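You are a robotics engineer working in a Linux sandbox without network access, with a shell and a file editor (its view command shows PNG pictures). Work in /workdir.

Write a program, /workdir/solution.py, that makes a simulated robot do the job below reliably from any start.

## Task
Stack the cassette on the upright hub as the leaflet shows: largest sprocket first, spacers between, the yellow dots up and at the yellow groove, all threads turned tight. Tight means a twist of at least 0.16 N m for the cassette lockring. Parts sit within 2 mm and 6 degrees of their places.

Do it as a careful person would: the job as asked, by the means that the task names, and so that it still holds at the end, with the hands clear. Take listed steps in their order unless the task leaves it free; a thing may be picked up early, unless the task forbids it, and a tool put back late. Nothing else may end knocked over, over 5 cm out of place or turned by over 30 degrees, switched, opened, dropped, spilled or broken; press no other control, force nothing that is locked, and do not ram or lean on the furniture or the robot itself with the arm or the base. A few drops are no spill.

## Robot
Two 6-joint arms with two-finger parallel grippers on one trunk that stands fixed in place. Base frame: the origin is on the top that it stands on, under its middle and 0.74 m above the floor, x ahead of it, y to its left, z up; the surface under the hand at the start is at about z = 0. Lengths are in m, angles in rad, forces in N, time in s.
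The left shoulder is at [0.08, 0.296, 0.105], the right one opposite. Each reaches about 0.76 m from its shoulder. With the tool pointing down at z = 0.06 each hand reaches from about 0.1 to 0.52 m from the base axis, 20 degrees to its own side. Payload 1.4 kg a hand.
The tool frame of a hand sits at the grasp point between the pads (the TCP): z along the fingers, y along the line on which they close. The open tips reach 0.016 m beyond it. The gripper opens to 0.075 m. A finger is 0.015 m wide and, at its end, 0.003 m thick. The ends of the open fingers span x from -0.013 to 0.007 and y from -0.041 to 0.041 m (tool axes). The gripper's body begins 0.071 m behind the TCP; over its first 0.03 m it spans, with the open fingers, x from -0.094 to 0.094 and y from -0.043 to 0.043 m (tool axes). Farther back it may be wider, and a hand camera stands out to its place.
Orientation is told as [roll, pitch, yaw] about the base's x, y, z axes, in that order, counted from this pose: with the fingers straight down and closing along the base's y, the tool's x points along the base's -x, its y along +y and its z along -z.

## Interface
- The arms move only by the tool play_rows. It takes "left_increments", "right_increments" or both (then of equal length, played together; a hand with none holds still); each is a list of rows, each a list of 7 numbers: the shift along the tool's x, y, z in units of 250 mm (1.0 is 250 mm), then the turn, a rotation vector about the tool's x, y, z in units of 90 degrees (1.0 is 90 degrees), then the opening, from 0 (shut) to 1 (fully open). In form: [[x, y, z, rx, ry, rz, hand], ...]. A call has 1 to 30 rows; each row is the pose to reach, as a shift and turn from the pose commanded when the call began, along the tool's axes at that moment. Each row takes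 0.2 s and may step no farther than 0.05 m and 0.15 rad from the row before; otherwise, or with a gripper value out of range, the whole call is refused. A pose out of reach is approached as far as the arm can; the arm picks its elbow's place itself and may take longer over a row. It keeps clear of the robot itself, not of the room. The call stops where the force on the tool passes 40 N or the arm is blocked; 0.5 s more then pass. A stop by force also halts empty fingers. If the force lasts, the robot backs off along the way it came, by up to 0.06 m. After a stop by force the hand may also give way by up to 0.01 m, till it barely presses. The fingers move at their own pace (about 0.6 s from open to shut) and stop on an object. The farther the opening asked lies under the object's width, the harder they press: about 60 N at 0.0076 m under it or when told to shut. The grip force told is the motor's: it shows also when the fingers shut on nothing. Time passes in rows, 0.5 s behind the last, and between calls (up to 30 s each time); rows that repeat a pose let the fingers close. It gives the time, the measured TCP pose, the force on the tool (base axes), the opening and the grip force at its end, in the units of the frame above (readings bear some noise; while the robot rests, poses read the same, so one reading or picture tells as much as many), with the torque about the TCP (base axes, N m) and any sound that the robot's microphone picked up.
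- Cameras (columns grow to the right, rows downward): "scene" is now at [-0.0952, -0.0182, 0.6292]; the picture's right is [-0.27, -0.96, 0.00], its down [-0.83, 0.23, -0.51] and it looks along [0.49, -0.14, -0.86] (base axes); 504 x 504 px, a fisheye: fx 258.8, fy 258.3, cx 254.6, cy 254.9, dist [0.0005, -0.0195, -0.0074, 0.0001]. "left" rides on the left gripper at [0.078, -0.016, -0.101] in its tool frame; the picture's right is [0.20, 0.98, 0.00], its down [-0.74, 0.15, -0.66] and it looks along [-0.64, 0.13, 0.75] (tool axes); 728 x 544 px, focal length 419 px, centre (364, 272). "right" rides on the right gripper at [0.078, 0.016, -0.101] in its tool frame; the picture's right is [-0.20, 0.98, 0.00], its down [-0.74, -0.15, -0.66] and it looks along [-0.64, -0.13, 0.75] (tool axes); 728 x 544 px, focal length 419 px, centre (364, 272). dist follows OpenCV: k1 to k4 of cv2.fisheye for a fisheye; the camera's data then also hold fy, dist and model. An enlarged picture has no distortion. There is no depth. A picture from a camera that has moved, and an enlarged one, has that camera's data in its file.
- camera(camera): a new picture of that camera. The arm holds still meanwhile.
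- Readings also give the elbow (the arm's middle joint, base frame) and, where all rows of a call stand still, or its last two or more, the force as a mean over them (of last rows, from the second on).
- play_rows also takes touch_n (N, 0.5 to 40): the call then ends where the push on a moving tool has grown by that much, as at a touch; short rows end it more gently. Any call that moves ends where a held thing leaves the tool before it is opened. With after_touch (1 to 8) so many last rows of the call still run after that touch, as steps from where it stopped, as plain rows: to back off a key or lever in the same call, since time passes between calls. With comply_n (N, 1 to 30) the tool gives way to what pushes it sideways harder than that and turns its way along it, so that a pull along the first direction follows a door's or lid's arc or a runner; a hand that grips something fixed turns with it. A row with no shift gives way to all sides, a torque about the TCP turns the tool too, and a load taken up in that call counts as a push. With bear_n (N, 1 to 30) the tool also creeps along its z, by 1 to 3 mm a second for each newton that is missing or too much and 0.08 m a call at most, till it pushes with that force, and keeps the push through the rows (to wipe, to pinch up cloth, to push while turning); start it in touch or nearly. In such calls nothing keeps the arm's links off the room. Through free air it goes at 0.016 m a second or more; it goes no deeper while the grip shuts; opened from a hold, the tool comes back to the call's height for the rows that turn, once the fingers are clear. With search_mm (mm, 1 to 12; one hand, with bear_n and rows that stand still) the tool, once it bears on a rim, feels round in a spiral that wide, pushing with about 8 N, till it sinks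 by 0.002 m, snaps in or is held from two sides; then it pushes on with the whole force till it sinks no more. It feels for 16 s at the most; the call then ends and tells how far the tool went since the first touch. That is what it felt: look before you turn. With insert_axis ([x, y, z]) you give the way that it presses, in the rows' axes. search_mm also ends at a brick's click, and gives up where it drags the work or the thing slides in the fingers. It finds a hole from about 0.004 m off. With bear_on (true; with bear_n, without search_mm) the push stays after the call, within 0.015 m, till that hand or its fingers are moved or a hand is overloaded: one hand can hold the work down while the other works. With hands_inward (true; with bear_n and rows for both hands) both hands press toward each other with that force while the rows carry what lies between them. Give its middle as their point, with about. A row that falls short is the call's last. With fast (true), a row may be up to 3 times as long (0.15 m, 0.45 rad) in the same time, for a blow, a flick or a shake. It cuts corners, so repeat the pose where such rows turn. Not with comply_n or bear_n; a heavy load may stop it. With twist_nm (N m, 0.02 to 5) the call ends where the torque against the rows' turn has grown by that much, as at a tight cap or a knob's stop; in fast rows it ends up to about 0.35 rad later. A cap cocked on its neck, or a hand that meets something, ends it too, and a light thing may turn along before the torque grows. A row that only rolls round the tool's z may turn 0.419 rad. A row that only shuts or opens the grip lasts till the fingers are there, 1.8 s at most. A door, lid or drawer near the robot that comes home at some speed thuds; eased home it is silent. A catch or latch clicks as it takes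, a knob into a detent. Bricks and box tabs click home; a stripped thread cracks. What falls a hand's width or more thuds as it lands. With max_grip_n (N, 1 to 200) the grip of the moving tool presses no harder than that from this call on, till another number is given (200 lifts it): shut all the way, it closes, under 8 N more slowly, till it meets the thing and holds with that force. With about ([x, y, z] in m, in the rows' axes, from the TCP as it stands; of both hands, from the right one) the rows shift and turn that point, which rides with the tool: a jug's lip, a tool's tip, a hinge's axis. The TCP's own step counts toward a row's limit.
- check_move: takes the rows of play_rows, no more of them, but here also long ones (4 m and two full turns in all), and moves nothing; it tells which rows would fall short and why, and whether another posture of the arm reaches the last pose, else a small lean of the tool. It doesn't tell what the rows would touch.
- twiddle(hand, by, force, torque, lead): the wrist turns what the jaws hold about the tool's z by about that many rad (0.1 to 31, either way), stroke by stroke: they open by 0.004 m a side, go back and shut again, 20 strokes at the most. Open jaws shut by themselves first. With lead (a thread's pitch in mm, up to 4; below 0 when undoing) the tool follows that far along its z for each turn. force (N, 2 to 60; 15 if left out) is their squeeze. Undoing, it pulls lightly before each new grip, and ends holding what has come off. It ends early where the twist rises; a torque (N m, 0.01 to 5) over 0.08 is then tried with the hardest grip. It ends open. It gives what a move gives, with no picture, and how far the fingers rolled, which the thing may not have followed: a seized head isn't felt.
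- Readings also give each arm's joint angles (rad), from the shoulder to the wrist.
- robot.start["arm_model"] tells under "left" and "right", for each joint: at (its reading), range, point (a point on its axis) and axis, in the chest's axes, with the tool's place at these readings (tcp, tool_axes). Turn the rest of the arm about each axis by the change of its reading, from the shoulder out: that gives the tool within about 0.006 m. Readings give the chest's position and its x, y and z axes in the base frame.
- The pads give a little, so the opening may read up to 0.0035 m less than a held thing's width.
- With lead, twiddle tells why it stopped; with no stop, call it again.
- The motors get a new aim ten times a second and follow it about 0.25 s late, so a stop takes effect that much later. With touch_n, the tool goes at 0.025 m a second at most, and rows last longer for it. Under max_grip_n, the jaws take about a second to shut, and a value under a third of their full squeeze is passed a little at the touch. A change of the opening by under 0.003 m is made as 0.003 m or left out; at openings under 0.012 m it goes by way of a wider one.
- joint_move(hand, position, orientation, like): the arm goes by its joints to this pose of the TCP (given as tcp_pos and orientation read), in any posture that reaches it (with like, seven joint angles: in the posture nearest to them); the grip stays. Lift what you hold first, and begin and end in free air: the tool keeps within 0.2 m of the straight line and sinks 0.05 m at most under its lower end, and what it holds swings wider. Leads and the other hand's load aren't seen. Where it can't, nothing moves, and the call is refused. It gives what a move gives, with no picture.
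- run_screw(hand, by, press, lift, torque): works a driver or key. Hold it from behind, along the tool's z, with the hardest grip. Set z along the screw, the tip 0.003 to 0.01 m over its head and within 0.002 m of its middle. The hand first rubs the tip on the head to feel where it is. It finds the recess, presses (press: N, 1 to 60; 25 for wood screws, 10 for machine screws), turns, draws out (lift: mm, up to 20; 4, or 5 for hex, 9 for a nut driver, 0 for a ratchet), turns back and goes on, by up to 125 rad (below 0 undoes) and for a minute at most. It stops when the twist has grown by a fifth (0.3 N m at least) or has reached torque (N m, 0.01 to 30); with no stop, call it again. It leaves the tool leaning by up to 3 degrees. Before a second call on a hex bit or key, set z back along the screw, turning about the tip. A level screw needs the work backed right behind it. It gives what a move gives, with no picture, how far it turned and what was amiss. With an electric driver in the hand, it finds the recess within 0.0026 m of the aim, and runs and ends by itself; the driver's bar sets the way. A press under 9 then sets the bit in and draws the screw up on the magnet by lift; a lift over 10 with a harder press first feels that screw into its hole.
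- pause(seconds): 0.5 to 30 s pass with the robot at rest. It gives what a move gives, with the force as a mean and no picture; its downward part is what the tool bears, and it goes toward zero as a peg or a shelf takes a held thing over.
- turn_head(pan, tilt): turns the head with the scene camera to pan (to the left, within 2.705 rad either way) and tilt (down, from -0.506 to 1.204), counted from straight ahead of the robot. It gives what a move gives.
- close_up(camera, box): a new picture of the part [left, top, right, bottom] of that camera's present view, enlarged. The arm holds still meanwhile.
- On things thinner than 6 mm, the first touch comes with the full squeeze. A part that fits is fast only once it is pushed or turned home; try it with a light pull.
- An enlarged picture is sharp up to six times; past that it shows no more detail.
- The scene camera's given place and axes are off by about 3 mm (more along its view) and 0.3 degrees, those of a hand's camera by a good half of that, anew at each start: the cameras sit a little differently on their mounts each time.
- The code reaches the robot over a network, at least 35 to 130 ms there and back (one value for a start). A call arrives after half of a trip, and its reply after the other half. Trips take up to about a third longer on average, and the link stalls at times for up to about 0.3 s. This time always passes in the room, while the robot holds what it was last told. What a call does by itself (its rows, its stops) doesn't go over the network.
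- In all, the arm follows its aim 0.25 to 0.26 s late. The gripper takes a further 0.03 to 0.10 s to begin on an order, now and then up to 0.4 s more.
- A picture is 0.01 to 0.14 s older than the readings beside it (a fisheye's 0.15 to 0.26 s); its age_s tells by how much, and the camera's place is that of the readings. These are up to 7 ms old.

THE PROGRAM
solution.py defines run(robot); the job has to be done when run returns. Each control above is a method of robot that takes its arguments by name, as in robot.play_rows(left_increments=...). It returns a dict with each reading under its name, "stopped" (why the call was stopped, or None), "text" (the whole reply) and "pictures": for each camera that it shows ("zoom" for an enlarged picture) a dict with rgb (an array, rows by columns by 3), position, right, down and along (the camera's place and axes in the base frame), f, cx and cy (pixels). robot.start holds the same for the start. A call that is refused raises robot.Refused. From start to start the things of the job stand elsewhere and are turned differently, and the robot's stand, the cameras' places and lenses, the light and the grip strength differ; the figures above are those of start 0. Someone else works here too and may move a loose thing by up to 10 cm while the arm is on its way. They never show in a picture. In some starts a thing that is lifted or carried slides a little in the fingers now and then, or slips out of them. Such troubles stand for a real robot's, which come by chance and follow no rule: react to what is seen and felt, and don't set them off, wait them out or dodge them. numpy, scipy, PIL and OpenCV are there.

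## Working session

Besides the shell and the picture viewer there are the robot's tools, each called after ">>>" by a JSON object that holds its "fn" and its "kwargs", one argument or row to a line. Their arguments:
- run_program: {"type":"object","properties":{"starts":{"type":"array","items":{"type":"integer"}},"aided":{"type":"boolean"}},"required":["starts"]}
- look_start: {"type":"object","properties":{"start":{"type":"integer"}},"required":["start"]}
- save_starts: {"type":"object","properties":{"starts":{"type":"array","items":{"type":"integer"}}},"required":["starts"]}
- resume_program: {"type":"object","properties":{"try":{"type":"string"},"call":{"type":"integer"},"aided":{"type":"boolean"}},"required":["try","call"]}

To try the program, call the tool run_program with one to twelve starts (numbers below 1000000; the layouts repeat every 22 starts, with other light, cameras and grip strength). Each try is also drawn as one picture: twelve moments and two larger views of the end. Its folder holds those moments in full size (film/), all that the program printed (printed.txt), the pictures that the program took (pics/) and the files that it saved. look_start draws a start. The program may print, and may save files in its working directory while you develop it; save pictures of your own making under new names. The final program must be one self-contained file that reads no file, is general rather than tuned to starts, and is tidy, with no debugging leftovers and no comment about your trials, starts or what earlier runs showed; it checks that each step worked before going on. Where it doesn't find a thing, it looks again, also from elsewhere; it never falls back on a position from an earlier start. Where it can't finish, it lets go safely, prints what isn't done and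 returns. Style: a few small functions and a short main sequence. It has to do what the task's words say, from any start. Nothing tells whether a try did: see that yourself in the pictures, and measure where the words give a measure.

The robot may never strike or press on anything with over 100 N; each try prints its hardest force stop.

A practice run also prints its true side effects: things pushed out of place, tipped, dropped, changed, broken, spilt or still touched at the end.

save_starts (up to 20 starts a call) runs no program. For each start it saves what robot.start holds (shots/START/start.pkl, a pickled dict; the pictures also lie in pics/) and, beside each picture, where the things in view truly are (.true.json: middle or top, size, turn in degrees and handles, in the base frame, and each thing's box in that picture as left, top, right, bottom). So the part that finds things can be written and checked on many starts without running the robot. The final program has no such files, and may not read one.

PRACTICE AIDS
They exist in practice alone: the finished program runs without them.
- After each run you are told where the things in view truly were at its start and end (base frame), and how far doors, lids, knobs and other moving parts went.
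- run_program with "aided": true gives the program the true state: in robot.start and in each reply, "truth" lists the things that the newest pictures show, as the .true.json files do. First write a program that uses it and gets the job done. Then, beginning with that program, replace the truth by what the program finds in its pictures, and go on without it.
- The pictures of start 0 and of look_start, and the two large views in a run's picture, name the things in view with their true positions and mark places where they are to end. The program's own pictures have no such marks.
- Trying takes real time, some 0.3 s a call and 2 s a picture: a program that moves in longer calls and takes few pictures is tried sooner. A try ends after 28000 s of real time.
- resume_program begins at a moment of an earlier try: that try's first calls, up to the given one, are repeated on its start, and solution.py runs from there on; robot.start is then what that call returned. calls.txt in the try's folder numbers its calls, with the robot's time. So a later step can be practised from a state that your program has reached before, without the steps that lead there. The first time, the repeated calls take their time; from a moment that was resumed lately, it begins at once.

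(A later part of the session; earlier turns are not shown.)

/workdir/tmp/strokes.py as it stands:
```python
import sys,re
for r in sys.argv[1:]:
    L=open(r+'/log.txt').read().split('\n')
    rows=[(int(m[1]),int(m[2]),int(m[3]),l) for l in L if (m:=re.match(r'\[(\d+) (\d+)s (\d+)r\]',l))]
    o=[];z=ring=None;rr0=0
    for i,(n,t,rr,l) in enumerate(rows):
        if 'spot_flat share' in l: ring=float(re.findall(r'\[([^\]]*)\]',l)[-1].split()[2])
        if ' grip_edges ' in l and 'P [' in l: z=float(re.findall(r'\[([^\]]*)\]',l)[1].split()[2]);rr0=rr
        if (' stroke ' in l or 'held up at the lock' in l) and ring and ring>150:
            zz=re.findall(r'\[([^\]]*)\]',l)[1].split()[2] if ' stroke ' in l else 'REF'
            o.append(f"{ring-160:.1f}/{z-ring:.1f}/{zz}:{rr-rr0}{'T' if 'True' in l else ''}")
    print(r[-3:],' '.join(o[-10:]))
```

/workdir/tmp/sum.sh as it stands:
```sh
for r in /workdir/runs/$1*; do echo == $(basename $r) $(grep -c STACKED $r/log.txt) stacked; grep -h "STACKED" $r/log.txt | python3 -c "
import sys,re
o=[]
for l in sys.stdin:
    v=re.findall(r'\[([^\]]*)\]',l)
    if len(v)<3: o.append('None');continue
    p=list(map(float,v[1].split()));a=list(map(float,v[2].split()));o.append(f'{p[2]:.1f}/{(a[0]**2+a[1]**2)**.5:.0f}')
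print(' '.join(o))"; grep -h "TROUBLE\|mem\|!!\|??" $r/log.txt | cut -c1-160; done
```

>>> {"fn": "run_program", "kwargs": {
  "starts": [512,513,514,515,516,517,518,519,520,521,522,523]
}}

```text
start 512: the program ran to its end; ended at 1606 s after 831 calls; force stops 0; side effects: none; picture: runs/081_start512/film.png
truly, at the start (base frame, m): thirty six tooth sprocket middle [0.327, 0.131, 0.086], turned 94.0 degrees; sprocket spacer middle [0.39, -0.234, 0.027], turned -81.0 degrees; thirty two tooth sprocket middle [0.289, 0.128, 0.078], turned 94.0 degrees; sprocket spacer middle [0.401, -0.305, 0.027], turned -81.0 degrees; twenty eight tooth sprocket middle [0.251, 0.125, 0.07], turned 94.0 degrees; sprocket spacer middle [0.413, -0.376, 0.027], turned -81.0 degrees; twenty four tooth sprocket middle [0.212, 0.122, 0.062], turned 94.0 degrees; sprocket spacer middle [0.424, -0.447, 0.027], turned -81.0 degrees; twenty one tooth sprocket middle [0.174, 0.12, 0.056], turned 94.0 degrees; sprocket spacer middle [0.435, -0.518, 0.027], turned -81.0 degrees; eighteen tooth sprocket middle [0.136, 0.117, 0.05], turned 94.0 degrees; sprocket spacer middle [0.326, -0.28, 0.027], turned -81.0 degrees; sixteen tooth sprocket middle [0.098, 0.114, 0.046], turned 94.0 degrees; sprocket spacer middle [0.338, -0.351, 0.027], turned -81.0 degrees; fourteen tooth sprocket middle [0.242, -0.27, 0.025], turned -81.0 degrees; sprocket spacer middle [0.349, -0.423, 0.027], turned -81.0 degrees
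truly, at the end (base frame, m): thirty six tooth sprocket middle [0.31, -0.085, 0.126], turned -90.0 degrees; thirty two tooth sprocket middle [0.31, -0.085, 0.13], turned -90.0 degrees; twenty eight tooth sprocket middle [0.31, -0.085, 0.134], turned -90.0 degrees; twenty four tooth sprocket middle [0.31, -0.085, 0.138], turned -90.0 degrees; sprocket spacer middle [0.31, -0.085, 0.155], turned -20.0 degrees; twenty one tooth sprocket middle [0.31, -0.085, 0.142], turned -90.0 degrees; sprocket spacer middle [0.31, -0.085, 0.159], turned -21.0 degrees; eighteen tooth sprocket middle [0.31, -0.085, 0.145], turned -90.0 degrees; sixteen tooth sprocket middle [0.31, -0.085, 0.149], turned -90.0 degrees; fourteen tooth sprocket middle [0.31, -0.085, 0.153], turned -90.0 degrees; twelve tooth sprocket middle [0.31, -0.085, 0.157], turned -90.0 degrees; eleven tooth sprocket middle [0.31, -0.085, 0.161], turned -90.0 degrees; cassette lockring middle [0.31, -0.085, 0.163], turned 69.0 degrees
The cassette is stacked and the lockring is tight.

start 513: the program ran to its end; ended at 1705 s after 880 calls; force stops 0; side effects: none; picture: runs/081_start513/film.png
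truly, at the start (base frame, m): thirty six tooth sprocket middle [0.424, 0.043, 0.086], turned 102.0 degrees; sprocket spacer middle [0.34, -0.311, 0.027], turned -91.0 degrees; thirty two tooth sprocket middle [0.387, 0.035, 0.078], turned 102.0 degrees; sprocket spacer middle [0.339, -0.383, 0.027], turned -91.0 degrees; twenty eight tooth sprocket middle [0.349, 0.027, 0.07], turned 102.0 degrees; sprocket spacer middle [0.338, -0.455, 0.027], turned -91.0 degrees; twenty four tooth sprocket middle [0.312, 0.019, 0.062], turned 102.0 degrees; twenty one tooth sprocket middle [0.274, 0.011, 0.056], turned 102.0 degrees; eighteen tooth sprocket middle [0.237, 0.003, 0.05], turned 102.0 degrees; sixteen tooth sprocket middle [0.2, -0.005, 0.046], turned 102.0 degrees; fourteen tooth sprocket middle [0.188, -0.321, 0.025], turned -91.0 degrees; eleven tooth sprocket middle [0.186, -0.496, 0.026], turned -91.0 degrees; cassette lockring middle [0.184, -0.581, 0.025], turned -91.0 degrees; red pedal body middle [0.425, 0.275, 0.06], turned -90.0 degrees; bronze sleeve middle [0.35, 0.275, 0.053], turned -90.0 degrees; amber reflector middle [0.35, 0.327, 0.039], turned -90.0 degrees
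truly, at the end (base frame, m): thirty six tooth sprocket middle [0.31, -0.185, 0.126], turned -89.0 degrees; thirty two tooth sprocket middle [0.31, -0.185, 0.13], turned -90.0 degrees; twenty eight tooth sprocket middle [0.31, -0.185, 0.134], turned -90.0 degrees; twenty four tooth sprocket middle [0.31, -0.185, 0.138], turned -90.0 degrees; sprocket spacer middle [0.31, -0.185, 0.155], turned -30.0 degrees; twenty one tooth sprocket middle [0.31, -0.185, 0.142], turned -89.0 degrees; sprocket spacer middle [0.31, -0.185, 0.159], turned -30.0 degrees; eighteen tooth sprocket middle [0.31, -0.185, 0.145], turned -91.0 degrees; sixteen tooth sprocket middle [0.31, -0.185, 0.149], turned -90.0 degrees; fourteen tooth sprocket middle [0.31, -0.185, 0.153], turned -90.0 degrees; twelve tooth sprocket middle [0.31, -0.185, 0.157], turned -90.0 degrees; eleven tooth sprocket middle [0.31, -0.185, 0.161], turned -90.0 degrees; cassette lockring middle [0.31, -0.185, 0.163], turned 54.0 degrees
The cassette is stacked and the lockring is tight.

start 514: the program ran to its end; ended at 1696 s after 872 calls; force stops 0; side effects: none; picture: runs/081_start514/film.png
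truly, at the start (base frame, m): thirty six tooth sprocket middle [0.409, 0.187, 0.086], turned 119.0 degrees; sprocket spacer middle [0.397, -0.246, 0.027], turned -103.0 degrees; thirty two tooth sprocket middle [0.375, 0.168, 0.078], turned 119.0 degrees; sprocket spacer middle [0.381, -0.317, 0.027], turned -103.0 degrees; twenty eight tooth sprocket middle [0.342, 0.149, 0.07], turned 119.0 degrees; sprocket spacer middle [0.365, -0.387, 0.027], turned -103.0 degrees; twenty four tooth sprocket middle [0.309, 0.131, 0.062], turned 119.0 degrees; sprocket spacer middle [0.349, -0.457, 0.027], turned -103.0 degrees; twenty one tooth sprocket middle [0.275, 0.112, 0.056], turned 119.0 degrees; eighteen tooth sprocket middle [0.241, 0.093, 0.05], turned 119.0 degrees; sprocket spacer middle [0.321, -0.266, 0.027], turned -103.0 degrees; sixteen tooth sprocket middle [0.208, 0.074, 0.046], turned 119.0 degrees; fourteen tooth sprocket middle [0.246, -0.224, 0.025], turned -103.0 degrees; twelve tooth sprocket middle [0.226, -0.312, 0.025], turned -103.0 degrees; cassette lockring middle [0.189, -0.478, 0.025], turned -103.0 degrees; amber reflector middle [0.35, 0.323, 0.039], turned -90.0 degrees
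truly, at the end (base frame, m): thirty six tooth sprocket middle [0.31, -0.085, 0.126], turned -90.0 degrees; thirty two tooth sprocket middle [0.31, -0.085, 0.13], turned -90.0 degrees; twenty eight tooth sprocket middle [0.31, -0.085, 0.134], turned -90.0 degrees; twenty four tooth sprocket middle [0.31, -0.085, 0.138], turned -89.0 degrees; sprocket spacer middle [0.31, -0.085, 0.155], turned -30.0 degrees; twenty one tooth sprocket middle [0.31, -0.085, 0.142], turned -90.0 degrees; sprocket spacer middle [0.31, -0.085, 0.159], turned -20.0 degrees; eighteen tooth sprocket middle [0.31, -0.085, 0.145], turned -90.0 degrees; sixteen tooth sprocket middle [0.31, -0.085, 0.149], turned -90.0 degrees; fourteen tooth sprocket middle [0.31, -0.085, 0.153], turned -90.0 degrees; twelve tooth sprocket middle [0.31, -0.085, 0.157], turned -90.0 degrees; eleven tooth sprocket middle [0.31, -0.085, 0.161], turned -90.0 degrees; cassette lockring middle [0.31, -0.085, 0.163], turned 50.0 degrees
The cassette is stacked and the lockring is tight.

start 515: the program ran to its end; ended at 1948 s after 973 calls; force stops 0; side effects: none; picture: runs/081_start515/film.png
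truly, at the start (base frame, m): thirty six tooth sprocket middle [0.506, 0.307, 0.086], turned 90.0 degrees; thirty two tooth sprocket middle [0.467, 0.307, 0.078], turned 90.0 degrees; twenty eight tooth sprocket middle [0.429, 0.307, 0.07], turned 90.0 degrees; sprocket spacer middle [0.354, -0.199, 0.027], turned -91.0 degrees; twenty four tooth sprocket middle [0.391, 0.307, 0.062], turned 90.0 degrees; sprocket spacer middle [0.352, -0.271, 0.027], turned -91.0 degrees; twenty one tooth sprocket middle [0.352, 0.308, 0.056], turned 90.0 degrees; sprocket spacer middle [0.351, -0.343, 0.027], turned -91.0 degrees; eighteen tooth sprocket middle [0.314, 0.308, 0.05], turned 90.0 degrees; sixteen tooth sprocket middle [0.276, 0.308, 0.046], turned 90.0 degrees; sprocket spacer middle [0.285, -0.161, 0.027], turned -91.0 degrees; fourteen tooth sprocket middle [0.206, -0.063, 0.025], turned -91.0 degrees; sprocket spacer middle [0.283, -0.233, 0.027], turned -91.0 degrees; twelve tooth sprocket middle [0.203, -0.153, 0.025], turned -91.0 degrees; eleven tooth sprocket middle [0.201, -0.238, 0.026], turned -91.0 degrees; cassette lockring middle [0.199, -0.323, 0.025], turned -91.0 degrees
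truly, at the end (base frame, m): thirty six tooth sprocket middle [0.31, 0.115, 0.126], turned -90.0 degrees; sprocket spacer middle [0.31, 0.115, 0.143], turned -40.0 degrees; thirty two tooth sprocket middle [0.31, 0.115, 0.13], turned -90.0 degrees; sprocket spacer middle [0.31, 0.115, 0.147], turned -30.0 degrees; twenty eight tooth sprocket middle [0.31, 0.115, 0.134], turned -90.0 degrees; twenty four tooth sprocket middle [0.31, 0.115, 0.138], turned -90.0 degrees; sprocket spacer middle [0.31, 0.115, 0.155], turned -39.0 degrees; twenty one tooth sprocket middle [0.31, 0.115, 0.142], turned -90.0 degrees; sprocket spacer middle [0.31, 0.115, 0.159], turned -20.0 degrees; eighteen tooth sprocket middle [0.31, 0.115, 0.145], turned -90.0 degrees; sixteen tooth sprocket middle [0.31, 0.115, 0.149], turned -90.0 degrees; fourteen tooth sprocket middle [0.31, 0.115, 0.153], turned -90.0 degrees; twelve tooth sprocket middle [0.31, 0.115, 0.157], turned -90.0 degrees; eleven tooth sprocket middle [0.31, 0.115, 0.161], turned -90.0 degrees; cassette lockring middle [0.31, 0.115, 0.163], turned 10.0 degrees
The cassette is stacked and the lockring is tight.

start 516: the program ran to its end; ended at 1890 s after 1057 calls; force stops 0; side effects: none; picture: runs/081_start516/film.png
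truly, at the start (base frame, m): thirty six tooth sprocket middle [0.313, 0.044, 0.086], turned 102.0 degrees; sprocket spacer middle [0.329, -0.344, 0.027], turned -91.0 degrees; thirty two tooth sprocket middle [0.275, 0.036, 0.078], turned 102.0 degrees; sprocket spacer middle [0.328, -0.416, 0.027], turned -91.0 degrees; twenty eight tooth sprocket middle [0.238, 0.029, 0.07], turned 102.0 degrees; sprocket spacer middle [0.327, -0.488, 0.027], turned -91.0 degrees; twenty four tooth sprocket middle [0.201, 0.021, 0.062], turned 102.0 degrees; sprocket spacer middle [0.326, -0.56, 0.027], turned -91.0 degrees; twenty one tooth sprocket middle [0.162, 0.013, 0.056], turned 102.0 degrees; sprocket spacer middle [0.325, -0.632, 0.027], turned -91.0 degrees; eighteen tooth sprocket middle [0.125, 0.005, 0.05], turned 102.0 degrees; sprocket spacer middle [0.259, -0.38, 0.027], turned -91.0 degrees; sixteen tooth sprocket middle [0.088, -0.003, 0.046], turned 102.0 degrees; sprocket spacer middle [0.258, -0.452, 0.027], turned -91.0 degrees; fourteen tooth sprocket middle [0.177, -0.354, 0.025], turned -91.0 degrees; sprocket spacer middle [0.257, -0.524, 0.027], turned -91.0 degrees
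truly, at the end (base frame, m): thirty six tooth sprocket middle [0.31, -0.185, 0.126], turned -90.0 degrees; thirty two tooth sprocket middle [0.31, -0.185, 0.13], turned -90.0 degrees; twenty eight tooth sprocket middle [0.31, -0.185, 0.134], turned -90.0 degrees; twenty four tooth sprocket middle [0.31, -0.185, 0.138], turned -90.0 degrees; sprocket spacer middle [0.31, -0.185, 0.155], turned -48.0 degrees; twenty one tooth sprocket middle [0.31, -0.185, 0.142], turned -90.0 degrees; sprocket spacer middle [0.31, -0.185, 0.159], turned -41.0 degrees; eighteen tooth sprocket middle [0.31, -0.185, 0.145], turned -90.0 degrees; sixteen tooth sprocket middle [0.31, -0.185, 0.149], turned -90.0 degrees; fourteen tooth sprocket middle [0.31, -0.185, 0.153], turned -90.0 degrees; twelve tooth sprocket middle [0.31, -0.185, 0.157], turned -90.0 degrees; eleven tooth sprocket middle [0.252, -0.471, 0.025], turned -88.0 degrees; cassette lockring middle [0.174, -0.614, 0.025], turned -91.0 degrees; spacer board middle [0.247, -0.487, 0.015], turned -91.0 degrees; cassette leaflet middle [0.583, -0.425, 0.133], turned -100.0 degrees
Stopped: the 11 tooth sprocket is not seen in its place. Not done: the 11 tooth sprocket and all that comes after it.

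start 517: the program ran to its end; ended at 1820 s after 907 calls; force stops 0; side effects: none; picture: runs/081_start517/film.png
truly, at the start (base frame, m): thirty six tooth sprocket middle [0.378, 0.181, 0.086], turned 95.0 degrees; sprocket spacer middle [0.393, -0.164, 0.027], turned -91.0 degrees; thirty two tooth sprocket middle [0.34, 0.178, 0.078], turned 95.0 degrees; sprocket spacer middle [0.392, -0.236, 0.027], turned -91.0 degrees; twenty eight tooth sprocket middle [0.301, 0.175, 0.07], turned 95.0 degrees; sprocket spacer middle [0.391, -0.308, 0.027], turned -91.0 degrees; twenty four tooth sprocket middle [0.263, 0.172, 0.062], turned 95.0 degrees; sprocket spacer middle [0.39, -0.38, 0.027], turned -91.0 degrees; twenty one tooth sprocket middle [0.224, 0.168, 0.056], turned 95.0 degrees; sprocket spacer middle [0.389, -0.452, 0.027], turned -91.0 degrees; eighteen tooth sprocket middle [0.187, 0.165, 0.05], turned 95.0 degrees; sixteen tooth sprocket middle [0.149, 0.162, 0.046], turned 95.0 degrees; fourteen tooth sprocket middle [0.241, -0.174, 0.025], turned -91.0 degrees; sprocket spacer middle [0.32, -0.343, 0.027], turned -91.0 degrees; twelve tooth sprocket middle [0.24, -0.264, 0.025], turned -91.0 degrees; sprocket spacer middle [0.319, -0.415, 0.027], turned -91.0 degrees
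truly, at the end (base frame, m): thirty six tooth sprocket middle [0.26, -0.035, 0.126], turned -90.0 degrees; thirty two tooth sprocket middle [0.26, -0.035, 0.13], turned -90.0 degrees; twenty eight tooth sprocket middle [0.26, -0.035, 0.134], turned -90.0 degrees; twenty four tooth sprocket middle [0.26, -0.035, 0.138], turned -90.0 degrees; sprocket spacer middle [0.26, -0.035, 0.155], turned -49.0 degrees; twenty one tooth sprocket middle [0.26, -0.035, 0.142], turned -90.0 degrees; sprocket spacer middle [0.26, -0.035, 0.159], turned -19.0 degrees; eighteen tooth sprocket middle [0.26, -0.035, 0.145], turned -90.0 degrees; sixteen tooth sprocket middle [0.26, -0.035, 0.149], turned -90.0 degrees; fourteen tooth sprocket middle [0.26, -0.035, 0.153], turned -90.0 degrees; twelve tooth sprocket middle [0.26, -0.035, 0.157], turned -90.0 degrees; eleven tooth sprocket middle [0.26, -0.035, 0.161], turned -90.0 degrees; cassette lockring middle [0.26, -0.035, 0.163], turned 62.0 degrees
The cassette is stacked and the lockring is tight.

start 518: the program ran to its end; ended at 1789 s after 839 calls; force stops 0; side effects: none; picture: runs/081_start518/film.png
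truly, at the start (base frame, m): thirty six tooth sprocket middle [0.316, 0.075, 0.086], turned 64.0 degrees; sprocket spacer middle [0.416, -0.262, 0.027], turned -109.0 degrees; thirty two tooth sprocket middle [0.282, 0.092, 0.078], turned 64.0 degrees; sprocket spacer middle [0.392, -0.33, 0.027], turned -109.0 degrees; twenty eight tooth sprocket middle [0.247, 0.109, 0.07], turned 64.0 degrees; sprocket spacer middle [0.368, -0.398, 0.027], turned -109.0 degrees; twenty four tooth sprocket middle [0.213, 0.125, 0.062], turned 64.0 degrees; sprocket spacer middle [0.344, -0.466, 0.027], turned -109.0 degrees; twenty one tooth sprocket middle [0.178, 0.142, 0.056], turned 64.0 degrees; eighteen tooth sprocket middle [0.144, 0.159, 0.05], turned 64.0 degrees; sprocket spacer middle [0.338, -0.273, 0.027], turned -109.0 degrees; sixteen tooth sprocket middle [0.11, 0.176, 0.046], turned 64.0 degrees; sprocket spacer middle [0.314, -0.341, 0.027], turned -109.0 degrees; fourteen tooth sprocket middle [0.269, -0.223, 0.025], turned -109.0 degrees; sprocket spacer middle [0.29, -0.409, 0.027], turned -109.0 degrees; twelve tooth sprocket middle [0.239, -0.308, 0.025], turned -109.0 degrees
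truly, at the end (base frame, m): thirty six tooth sprocket middle [0.31, -0.085, 0.126], turned -91.0 degrees; thirty two tooth sprocket middle [0.31, -0.085, 0.13], turned -90.0 degrees; twenty eight tooth sprocket middle [0.31, -0.085, 0.134], turned -90.0 degrees; twenty four tooth sprocket middle [0.31, -0.085, 0.138], turned -90.0 degrees; twenty one tooth sprocket middle [0.178, 0.143, 0.057], turned 64.0 degrees; eighteen tooth sprocket middle [0.145, 0.162, 0.051], turned 64.0 degrees; sixteen tooth sprocket middle [0.111, 0.179, 0.046], turned 64.0 degrees; fourteen tooth sprocket middle [0.269, -0.223, 0.025], turned -109.0 degrees; twelve tooth sprocket middle [0.239, -0.308, 0.025], turned -109.0 degrees; eleven tooth sprocket middle [0.211, -0.388, 0.026], turned -109.0 degrees; cassette lockring middle [0.183, -0.468, 0.025], turned -109.0 degrees

start 519: the program ran to its end; ended at 827 s after 406 calls; force stops 1, the hardest at 40 N; side effects: none; picture: runs/081_start519/film.png
truly, at the start (base frame, m): thirty six tooth sprocket middle [0.468, 0.111, 0.086], turned 71.0 degrees; thirty two tooth sprocket middle [0.432, 0.123, 0.078], turned 71.0 degrees; sprocket spacer middle [0.342, -0.309, 0.027], turned -79.0 degrees; twenty eight tooth sprocket middle [0.396, 0.136, 0.07], turned 71.0 degrees; sprocket spacer middle [0.355, -0.38, 0.027], turned -79.0 degrees; twenty four tooth sprocket middle [0.36, 0.149, 0.062], turned 71.0 degrees; sprocket spacer middle [0.369, -0.45, 0.027], turned -79.0 degrees; twenty one tooth sprocket middle [0.323, 0.162, 0.056], turned 71.0 degrees; sprocket spacer middle [0.383, -0.521, 0.027], turned -79.0 degrees; eighteen tooth sprocket middle [0.287, 0.174, 0.05], turned 71.0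 degrees; sprocket spacer middle [0.266, -0.287, 0.027], turned -79.0 degrees; sixteen tooth sprocket middle [0.251, 0.187, 0.046], turned 71.0 degrees; sprocket spacer middle [0.28, -0.358, 0.027], turned -79.0 degrees; fourteen tooth sprocket middle [0.181, -0.279, 0.025], turned -79.0 degrees; sprocket spacer middle [0.294, -0.428, 0.027], turned -79.0 degrees; twelve tooth sprocket middle [0.198, -0.368, 0.025], turned -79.0 degrees
truly, at the end (base frame, m): thirty six tooth sprocket middle [0.542, 0.047, 0.001], turned -70.0 degrees; thirty two tooth sprocket middle [0.421, 0.114, 0.078], turned 67.0 degrees; twenty eight tooth sprocket middle [0.383, 0.13, 0.07], turned 67.0 degrees; twenty four tooth sprocket middle [0.348, 0.144, 0.063], turned 67.0 degrees; twenty one tooth sprocket middle [0.314, 0.16, 0.057], turned 67.0 degrees; eighteen tooth sprocket middle [0.28, 0.176, 0.051], turned 67.0 degrees; sixteen tooth sprocket middle [0.244, 0.19, 0.046], turned 67.0 degrees; fourteen tooth sprocket middle [0.181, -0.279, 0.025], turned -79.0 degrees; eleven tooth sprocket middle [0.214, -0.451, 0.026], turned -79.0 degrees; cassette lockring middle [0.231, -0.534, 0.025], turned -79.0 degrees; sprocket board middle [0.349, 0.145, 0.014], turned -113.0 degrees; amber reflector middle [0.35, 0.323, 0.039], turned -90.0 degrees; red pedal body middle [0.425, 0.375, 0.06], turned -90.0 degrees; bronze sleeve middle [0.35, 0.375, 0.053], turned -90.0 degrees; dust cap middle [0.285, 0.345, 0.022], turned -90.0 degrees; cassette leaflet middle [0.604, -0.316, 0.133], turned -93.0 degrees
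Stopped: the right arm was held up. Not done: the 36 tooth sprocket and all that comes after it.

start 520: the program ran to its end; ended at 2127 s after 792 calls; force stops 0; side effects: none; picture: runs/081_start520/film.png
truly, at the start (base frame, m): thirty six tooth sprocket middle [0.377, 0.1, 0.086], turned 88.0 degrees; sprocket spacer middle [0.429, -0.277, 0.027], turned -106.0 degrees; thirty two tooth sprocket middle [0.339, 0.102, 0.078], turned 88.0 degrees; sprocket spacer middle [0.41, -0.347, 0.027], turned -106.0 degrees; twenty eight tooth sprocket middle [0.301, 0.103, 0.07], turned 88.0 degrees; sprocket spacer middle [0.39, -0.416, 0.027], turned -106.0 degrees; twenty four tooth sprocket middle [0.262, 0.104, 0.062], turned 88.0 degrees; sprocket spacer middle [0.37, -0.485, 0.027], turned -106.0 degrees; twenty one tooth sprocket middle [0.223, 0.105, 0.056], turned 88.0 degrees; eighteen tooth sprocket middle [0.185, 0.106, 0.05], turned 88.0 degrees; sprocket spacer middle [0.352, -0.293, 0.027], turned -106.0 degrees; sixteen tooth sprocket middle [0.147, 0.108, 0.046], turned 88.0 degrees; sprocket spacer middle [0.332, -0.362, 0.027], turned -106.0 degrees; fourteen tooth sprocket middle [0.28, -0.248, 0.025], turned -106.0 degrees; sprocket spacer middle [0.313, -0.432, 0.027], turned -106.0 degrees; twelve tooth sprocket middle [0.255, -0.334, 0.025], turned -106.0 degrees
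truly, at the end (base frame, m): thirty six tooth sprocket middle [0.31, -0.085, 0.126], turned -90.0 degrees; sprocket spacer middle [0.429, -0.277, 0.027], turned -106.0 degrees; thirty two tooth sprocket middle [0.312, 0.089, 0.088], turned 80.0 degrees; sprocket spacer middle [0.41, -0.347, 0.027], turned -106.0 degrees; twenty eight tooth sprocket middle [0.297, 0.103, 0.07], turned 88.0 degrees; sprocket spacer middle [0.39, -0.416, 0.027], turned -106.0 degrees; twenty four tooth sprocket middle [0.261, 0.104, 0.062], turned 88.0 degrees; sprocket spacer middle [0.37, -0.485, 0.027], turned -106.0 degrees; twenty one tooth sprocket middle [0.223, 0.105, 0.057], turned 88.0 degrees; sprocket spacer middle [0.351, -0.555, 0.027], turned -106.0 degrees; eighteen tooth sprocket middle [0.185, 0.106, 0.051], turned 88.0 degrees; sixteen tooth sprocket middle [0.147, 0.108, 0.047], turned 88.0 degrees; sprocket spacer middle [0.332, -0.362, 0.027], turned -106.0 degrees; fourteen tooth sprocket middle [0.28, -0.248, 0.025], turned -106.0 degrees; sprocket spacer middle [0.313, -0.432, 0.027], turned -106.0 degrees; twelve tooth sprocket middle [0.255, -0.334, 0.025], turned -106.0 degrees
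Stopped: time. Not done: the 32 tooth sprocket and all that comes after it.

start 521: the program ran to its end; ended at 1560 s after 832 calls; force stops 0; side effects: none; picture: runs/081_start521/film.png
truly, at the start (base frame, m): thirty six tooth sprocket middle [0.35, 0.157, 0.086], turned 108.0 degrees; sprocket spacer middle [0.379, -0.174, 0.027], turned -92.0 degrees; thirty two tooth sprocket middle [0.314, 0.145, 0.078], turned 108.0 degrees; sprocket spacer middle [0.376, -0.246, 0.027], turned -92.0 degrees; twenty eight tooth sprocket middle [0.277, 0.133, 0.07], turned 109.0 degrees; sprocket spacer middle [0.373, -0.318, 0.027], turned -92.0 degrees; twenty four tooth sprocket middle [0.241, 0.121, 0.062], turned 108.0 degrees; sprocket spacer middle [0.371, -0.39, 0.027], turned -92.0 degrees; twenty one tooth sprocket middle [0.204, 0.109, 0.056], turned 108.0 degrees; sprocket spacer middle [0.368, -0.462, 0.027], turned -92.0 degrees; eighteen tooth sprocket middle [0.168, 0.097, 0.05], turned 108.0 degrees; sixteen tooth sprocket middle [0.132, 0.085, 0.046], turned 108.0 degrees; sprocket spacer middle [0.305, -0.279, 0.027], turned -92.0 degrees; fourteen tooth sprocket middle [0.227, -0.18, 0.025], turned -92.0 degrees; sprocket spacer middle [0.302, -0.351, 0.027], turned -92.0 degrees; twelve tooth sprocket middle [0.223, -0.27, 0.025], turned -92.0 degrees
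truly, at the end (base frame, m): thirty six tooth sprocket middle [0.26, -0.035, 0.126], turned -90.0 degrees; thirty two tooth sprocket middle [0.26, -0.035, 0.13], turned -90.0 degrees; twenty eight tooth sprocket middle [0.26, -0.035, 0.134], turned -90.0 degrees; twenty four tooth sprocket middle [0.26, -0.035, 0.138], turned -90.0 degrees; twenty one tooth sprocket middle [0.203, 0.108, 0.056], turned 108.0 degrees; eighteen tooth sprocket middle [0.168, 0.097, 0.051], turned 108.0 degrees; sixteen tooth sprocket middle [0.132, 0.085, 0.047], turned 108.0 degrees; fourteen tooth sprocket middle [0.227, -0.18, 0.025], turned -92.0 degrees; twelve tooth sprocket middle [0.223, -0.27, 0.025], turned -92.0 degrees; eleven tooth sprocket middle [0.22, -0.355, 0.026], turned -92.0 degrees; cassette lockring middle [0.217, -0.44, 0.025], turned -92.0 degrees

start 522: the program ran to its end; ended at 711 s after 521 calls; force stops 0; side effects: none; picture: runs/081_start522/film.png
truly, at the start (base frame, m): thirty six tooth sprocket middle [0.382, -0.173, 0.086], turned 102.0 degrees; thirty two tooth sprocket middle [0.345, -0.181, 0.078], turned 102.0 degrees; twenty eight tooth sprocket middle [0.307, -0.189, 0.07], turned 102.0 degrees; twenty four tooth sprocket middle [0.27, -0.197, 0.062], turned 102.0 degrees; twenty one tooth sprocket middle [0.232, -0.206, 0.056], turned 102.0 degrees; eighteen tooth sprocket middle [0.195, -0.214, 0.05], turned 102.0 degrees; sixteen tooth sprocket middle [0.158, -0.222, 0.046], turned 102.0 degrees; fourteen tooth sprocket middle [0.129, -0.539, 0.025], turned -115.0 degrees; twelve tooth sprocket middle [0.091, -0.621, 0.025], turned -115.0 degrees; eleven tooth sprocket middle [0.055, -0.698, 0.026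], turned -115.0 degrees; cassette lockring middle [0.02, -0.775, 0.025], turned -115.0 degrees; pedal leaflet middle [0.549, 0.275, 0.133], turned -90.0 degrees; sprocket board middle [0.269, -0.197, 0.014], turned -78.0 degrees; red pedal body middle [0.375, 0.525, 0.06], turned -90.0 degrees; left pedal board middle [0.28, 0.525, 0.021], turned -90.0 degrees; red pedal body middle [0.375, 0.025, 0.06], turned -90.0 degrees
truly, at the end (base frame, m): thirty six tooth sprocket middle [0.26, -0.435, 0.126], turned -90.0 degrees; thirty two tooth sprocket middle [0.345, -0.181, 0.078], turned 102.0 degrees; twenty eight tooth sprocket middle [0.308, -0.189, 0.07], turned 102.0 degrees; twenty four tooth sprocket middle [0.27, -0.197, 0.062], turned 102.0 degrees; twenty one tooth sprocket middle [0.232, -0.205, 0.057], turned 102.0 degrees; eighteen tooth sprocket middle [0.195, -0.213, 0.051], turned 102.0 degrees; sixteen tooth sprocket middle [0.158, -0.221, 0.047], turned 102.0 degrees; fourteen tooth sprocket middle [0.129, -0.539, 0.025], turned -115.0 degrees; sprocket spacer middle [0.133, -0.726, 0.027], turned -115.0 degrees; twelve tooth sprocket middle [0.091, -0.621, 0.025], turned -115.0 degrees; sprocket spacer middle [0.102, -0.791, 0.027], turned -115.0 degrees; eleven tooth sprocket middle [0.055, -0.698, 0.026], turned -115.0 degrees; cassette lockring middle [0.02, -0.775, 0.025], turned -115.0 degrees
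Stopped: no hand can pick up spacer 1. Not done: spacer 1 and all that comes after it.

start 523: the program ran to its end; ended at 1964 s after 901 calls; force stops 0; side effects: none; picture: runs/081_start523/film.png
truly, at the start (base frame, m): thirty six tooth sprocket middle [0.451, 0.294, 0.086], turned 121.0 degrees; thirty two tooth sprocket middle [0.419, 0.274, 0.078], turned 121.0 degrees; sprocket spacer middle [0.438, -0.156, 0.027], turned -88.0 degrees; twenty eight tooth sprocket middle [0.386, 0.254, 0.07], turned 121.0 degrees; sprocket spacer middle [0.441, -0.228, 0.027], turned -88.0 degrees; twenty four tooth sprocket middle [0.353, 0.234, 0.062], turned 121.0 degrees; sprocket spacer middle [0.443, -0.3, 0.027], turned -88.0 degrees; twenty one tooth sprocket middle [0.32, 0.213, 0.057], turned 121.0 degrees; sprocket spacer middle [0.446, -0.372, 0.027], turned -88.0 degrees; eighteen tooth sprocket middle [0.287, 0.194, 0.051], turned 121.0 degrees; sixteen tooth sprocket middle [0.255, 0.174, 0.047], turned 121.0 degrees; sprocket spacer middle [0.37, -0.195, 0.027], turned -88.0 degrees; fourteen tooth sprocket middle [0.284, -0.101, 0.025], turned -88.0 degrees; sprocket spacer middle [0.372, -0.267, 0.027], turned -88.0 degrees; twelve tooth sprocket middle [0.287, -0.191, 0.025], turned -88.0 degrees; sprocket spacer middle [0.374, -0.339, 0.027], turned -88.0 degrees
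truly, at the end (base frame, m): thirty six tooth sprocket middle [0.31, 0.015, 0.126], turned -89.0 degrees; thirty two tooth sprocket middle [0.31, 0.015, 0.13], turned -89.0 degrees; twenty eight tooth sprocket middle [0.368, 0.222, 0.069], turned 121.0 degrees; twenty four tooth sprocket middle [0.351, 0.233, 0.062], turned 121.0 degrees; twenty one tooth sprocket middle [0.321, 0.212, 0.057], turned 121.0 degrees; eighteen tooth sprocket middle [0.288, 0.193, 0.051], turned 121.0 degrees; sixteen tooth sprocket middle [0.255, 0.174, 0.047], turned 121.0 degrees; sprocket spacer middle [0.31, 0.015, 0.132], turned -59.0 degrees; fourteen tooth sprocket middle [0.284, -0.101, 0.025], turned -88.0 degrees; sprocket spacer middle [0.372, -0.267, 0.027], turned -88.0 degrees; twelve tooth sprocket middle [0.287, -0.191, 0.025], turned -88.0 degrees; eleven tooth sprocket middle [0.29, -0.276, 0.026], turned -88.0 degrees; cassette lockring middle [0.293, -0.361, 0.025], turned -88.0 degrees
Stopped: time. Not done: the 28 tooth sprocket and all that comes after it.
```

```bash
cd /workdir; for s in 512 513 514 515 516 517; do bash tmp/sum.sh 081_start$s | grep -v "torque grew"; done; python3 tmp/strokes.py runs/081_start51[2-7]
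```

```text
== 081_start512 20 stacked
-0.5/0 0.4/1 0.6/4 0.0/0 -0.6/0 0.0/0 -0.4/0 0.1/0 -0.7/0 0.0/0 -0.7/0 -0.1/1 -0.9/1 -0.7/1 -0.5/0 -0.6/0 -0.8/1 -0.8/0 -0.8/0 -1.5/0
[831 1606s 2217r] mem 228 cpu 149.030626393
== 081_start513 20 stacked
0.1/0 0.5/0 -0.1/0 0.7/0 -0.1/1 0.8/0 -0.4/1 0.6/0 -0.4/1 0.6/0 -0.3/1 0.5/0 -0.6/0 0.0/0 -0.5/1 -0.4/1 -0.6/1 -0.7/1 -0.6/1 -1.3/1
[360 781s 1296r]   ?? trouble ('the right arm finds no free way',) ['route', 'travel', 'park', 'clear_hands', 'is_home', 'stack']
[431 925s 1508r]   ?? trouble ('the right arm finds no free way',) ['route', 'travel', 'park', 'clear_hands', 'is_home', 'stack']
[880 1705s 2902r] mem 236 cpu 170.962990358
== 081_start514 20 stacked
-0.1/0 0.4/0 0.7/4 0.5/0 -0.5/0 0.3/0 -0.2/0 0.0/0 -0.4/0 0.1/0 -0.3/0 0.0/0 -0.7/0 0.0/0 -0.5/0 -0.4/0 -0.6/0 -0.7/0 -0.8/0 -1.3/0
[872 1696s 2740r] mem 223 cpu 150.850725154
== 081_start515 20 stacked
-1.0/0 -0.2/1 -1.1/0 -0.3/1 -1.2/0 -0.3/1 -0.8/0 -0.2/1 -0.9/1 -0.2/1 -0.9/0 -0.2/1 -1.1/0 -0.6/1 -0.8/0 -0.4/1 -1.1/0 -1.1/0 -1.0/0 -1.5/1
[46 106s 133r]   ?? trouble ('the fingers have missed the 36 tooth sprocket',) ['pinch', 'pinch_racked', 'fetch_racked', 'pick_up']
[229 484s 792r]   ?? UNSEATED the 32 tooth sprocket [-0.   0.1  2.8] [ 1.6  8.2 -0.3]
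[973 1948s 2956r] mem 244 cpu 236.433898235
== 081_start516 18 stacked
-0.6/0 -0.1/1 -0.9/1 0.1/1 -0.7/0 0.0/1 -0.3/0 0.2/1 -0.6/0 0.3/1 -0.6/0 0.2/1 -0.6/1 -0.5/1 -0.4/0 -0.3/0 -0.6/0 -0.6/0
[678 1351s 2059r]   !! play_rows stopped in row 5 (right hand): the held thing left the tool; the commanded pose is now the measured one []
[713 1399s 2126r]   ?? trouble ('the 11 tooth sprocket is not seen in its place',) ['spot_flat', 'hover_over', 'fetch_flat', 'pick_up']
[741 1414s 2156r]   ?? trouble ('no hand can pick up the 11 tooth sprocket',) ['plan_edge_grip', 'hover_over', 'fetch_flat', 'pick_up']
[780 1477s 2220r]   ?? trouble ('the 11 tooth sprocket is not seen in its place',) ['spot_flat', 'hover_over', 'fetch_flat', 'pick_up']
[821 1541s 2289r]   ?? trouble ('the 11 tooth sprocket is not seen in its place',) ['spot_flat', 'hover_over', 'fetch_flat', 'pick_up']
[859 1601s 2360r]   ?? trouble ('no hand can pick up the 11 tooth sprocket',) ['plan_edge_grip', 'hover_over', 'fetch_flat', 'pick_up']
[901 1670s 2452r]   ?? trouble ('the 11 tooth sprocket is not seen in its place',) ['spot_flat', 'hover_over', 'fetch_flat', 'pick_up']
[929 1686s 2493r]   ?? trouble ('no hand can pick up the 11 tooth sprocket',) ['plan_edge_grip', 'hover_over', 'fetch_flat', 'pick_up']
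[967 1742s 2570r]   ?? trouble ('no hand can pick up the 11 tooth sprocket',) ['plan_edge_grip', 'hover_over', 'fetch_flat', 'pick_up']
[1011 1816s 2670r]   ?? trouble ('the 11 tooth sprocket is not seen in its place',) ['spot_flat', 'hover_over', 'fetch_flat', 'pick_up']
[1054 1883s 2750r]   ?? trouble ('the 11 tooth sprocket is not seen in its place',) ['spot_flat', 'hover_over', 'fetch_flat', 'pick_up']
[1054 1883s 2750r] TROUBLE the 11 tooth sprocket is not seen in its place ['stack', 'fetch', 'pick_up', 'fetch_flat', 'hover_over', 'spot_flat']
[1057 1890s 2753r] mem 244 cpu 285.830197599
== 081_start517 20 stacked
-0.0/0 0.7/0 -0.5/1 0.7/0 -0.5/0 0.7/0 -0.5/0 0.2/0 -0.6/0 0.6/0 -0.6/0 0.7/0 -0.8/0 0.3/0 -0.2/0 -0.2/0 -0.5/1 -0.7/1 -0.7/0 -1.2/0
[907 1820s 2884r] mem 223 cpu 178.770474658
512 7.7/15.7/4.9:8 7.4/16.7/4.6:7 7.2/16.1/4.3:8 6.8/16.6/3.7:8 7.0/15.6/4.1:7 6.1/15.5/3.5:7 5.5/15.7/2.7:7 5.4/16.1/3.:8 5.1/16.1/2.9:1T 5.1/16.1/3.:1T
513 8.2/14.3/5.7:14 7.6/14.6/5.2:14 7.0/14.5/4.6:10 6.8/14.8/4.2:13 6.7/14.2/4.1:13 6.0/15.1/3.5:14 5.8/15.4/3.6:12 5.3/15.0/2.6:10 5.1/14.4/3.:45T 4.9/14.4/2.9:27T
514 7.6/14.9/5.2:10 7.0/15.2/4.9:10 6.9/14.5/5.1:12 6.7/15.1/4.9:11 6.2/14.7/3.9:8 5.8/15.1/3.8:8 5.8/14.7/3.6:9 5.2/14.7/3.1:8 4.7/14.9/2.8:20T 4.6/15.1/2.5:2T
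515 7.4/15.1/5.2:12 7.2/15.2/5.:13 7.0/15.7/5.:13 6.2/15.3/4.1:13 6.0/15.7/4.1:15 5.8/14.8/3.9:12 5.3/15.1/3.4:12 4.5/15.2/2.7:12 4.7/15.6/2.4:3T 4.6/15.6/2.6:2T
516 
517 7.6/15.1/5.3:11 7.0/15.1/4.6:10 7.0/15.1/4.7:12 7.1/14.0/4.8:12 6.5/15.8/3.9:8 6.3/14.6/3.8:9 5.7/14.7/3.5:6 5.6/14.2/3.5:38 5.1/15.1/2.8:11T 4.7/14.9/2.5:22T
```

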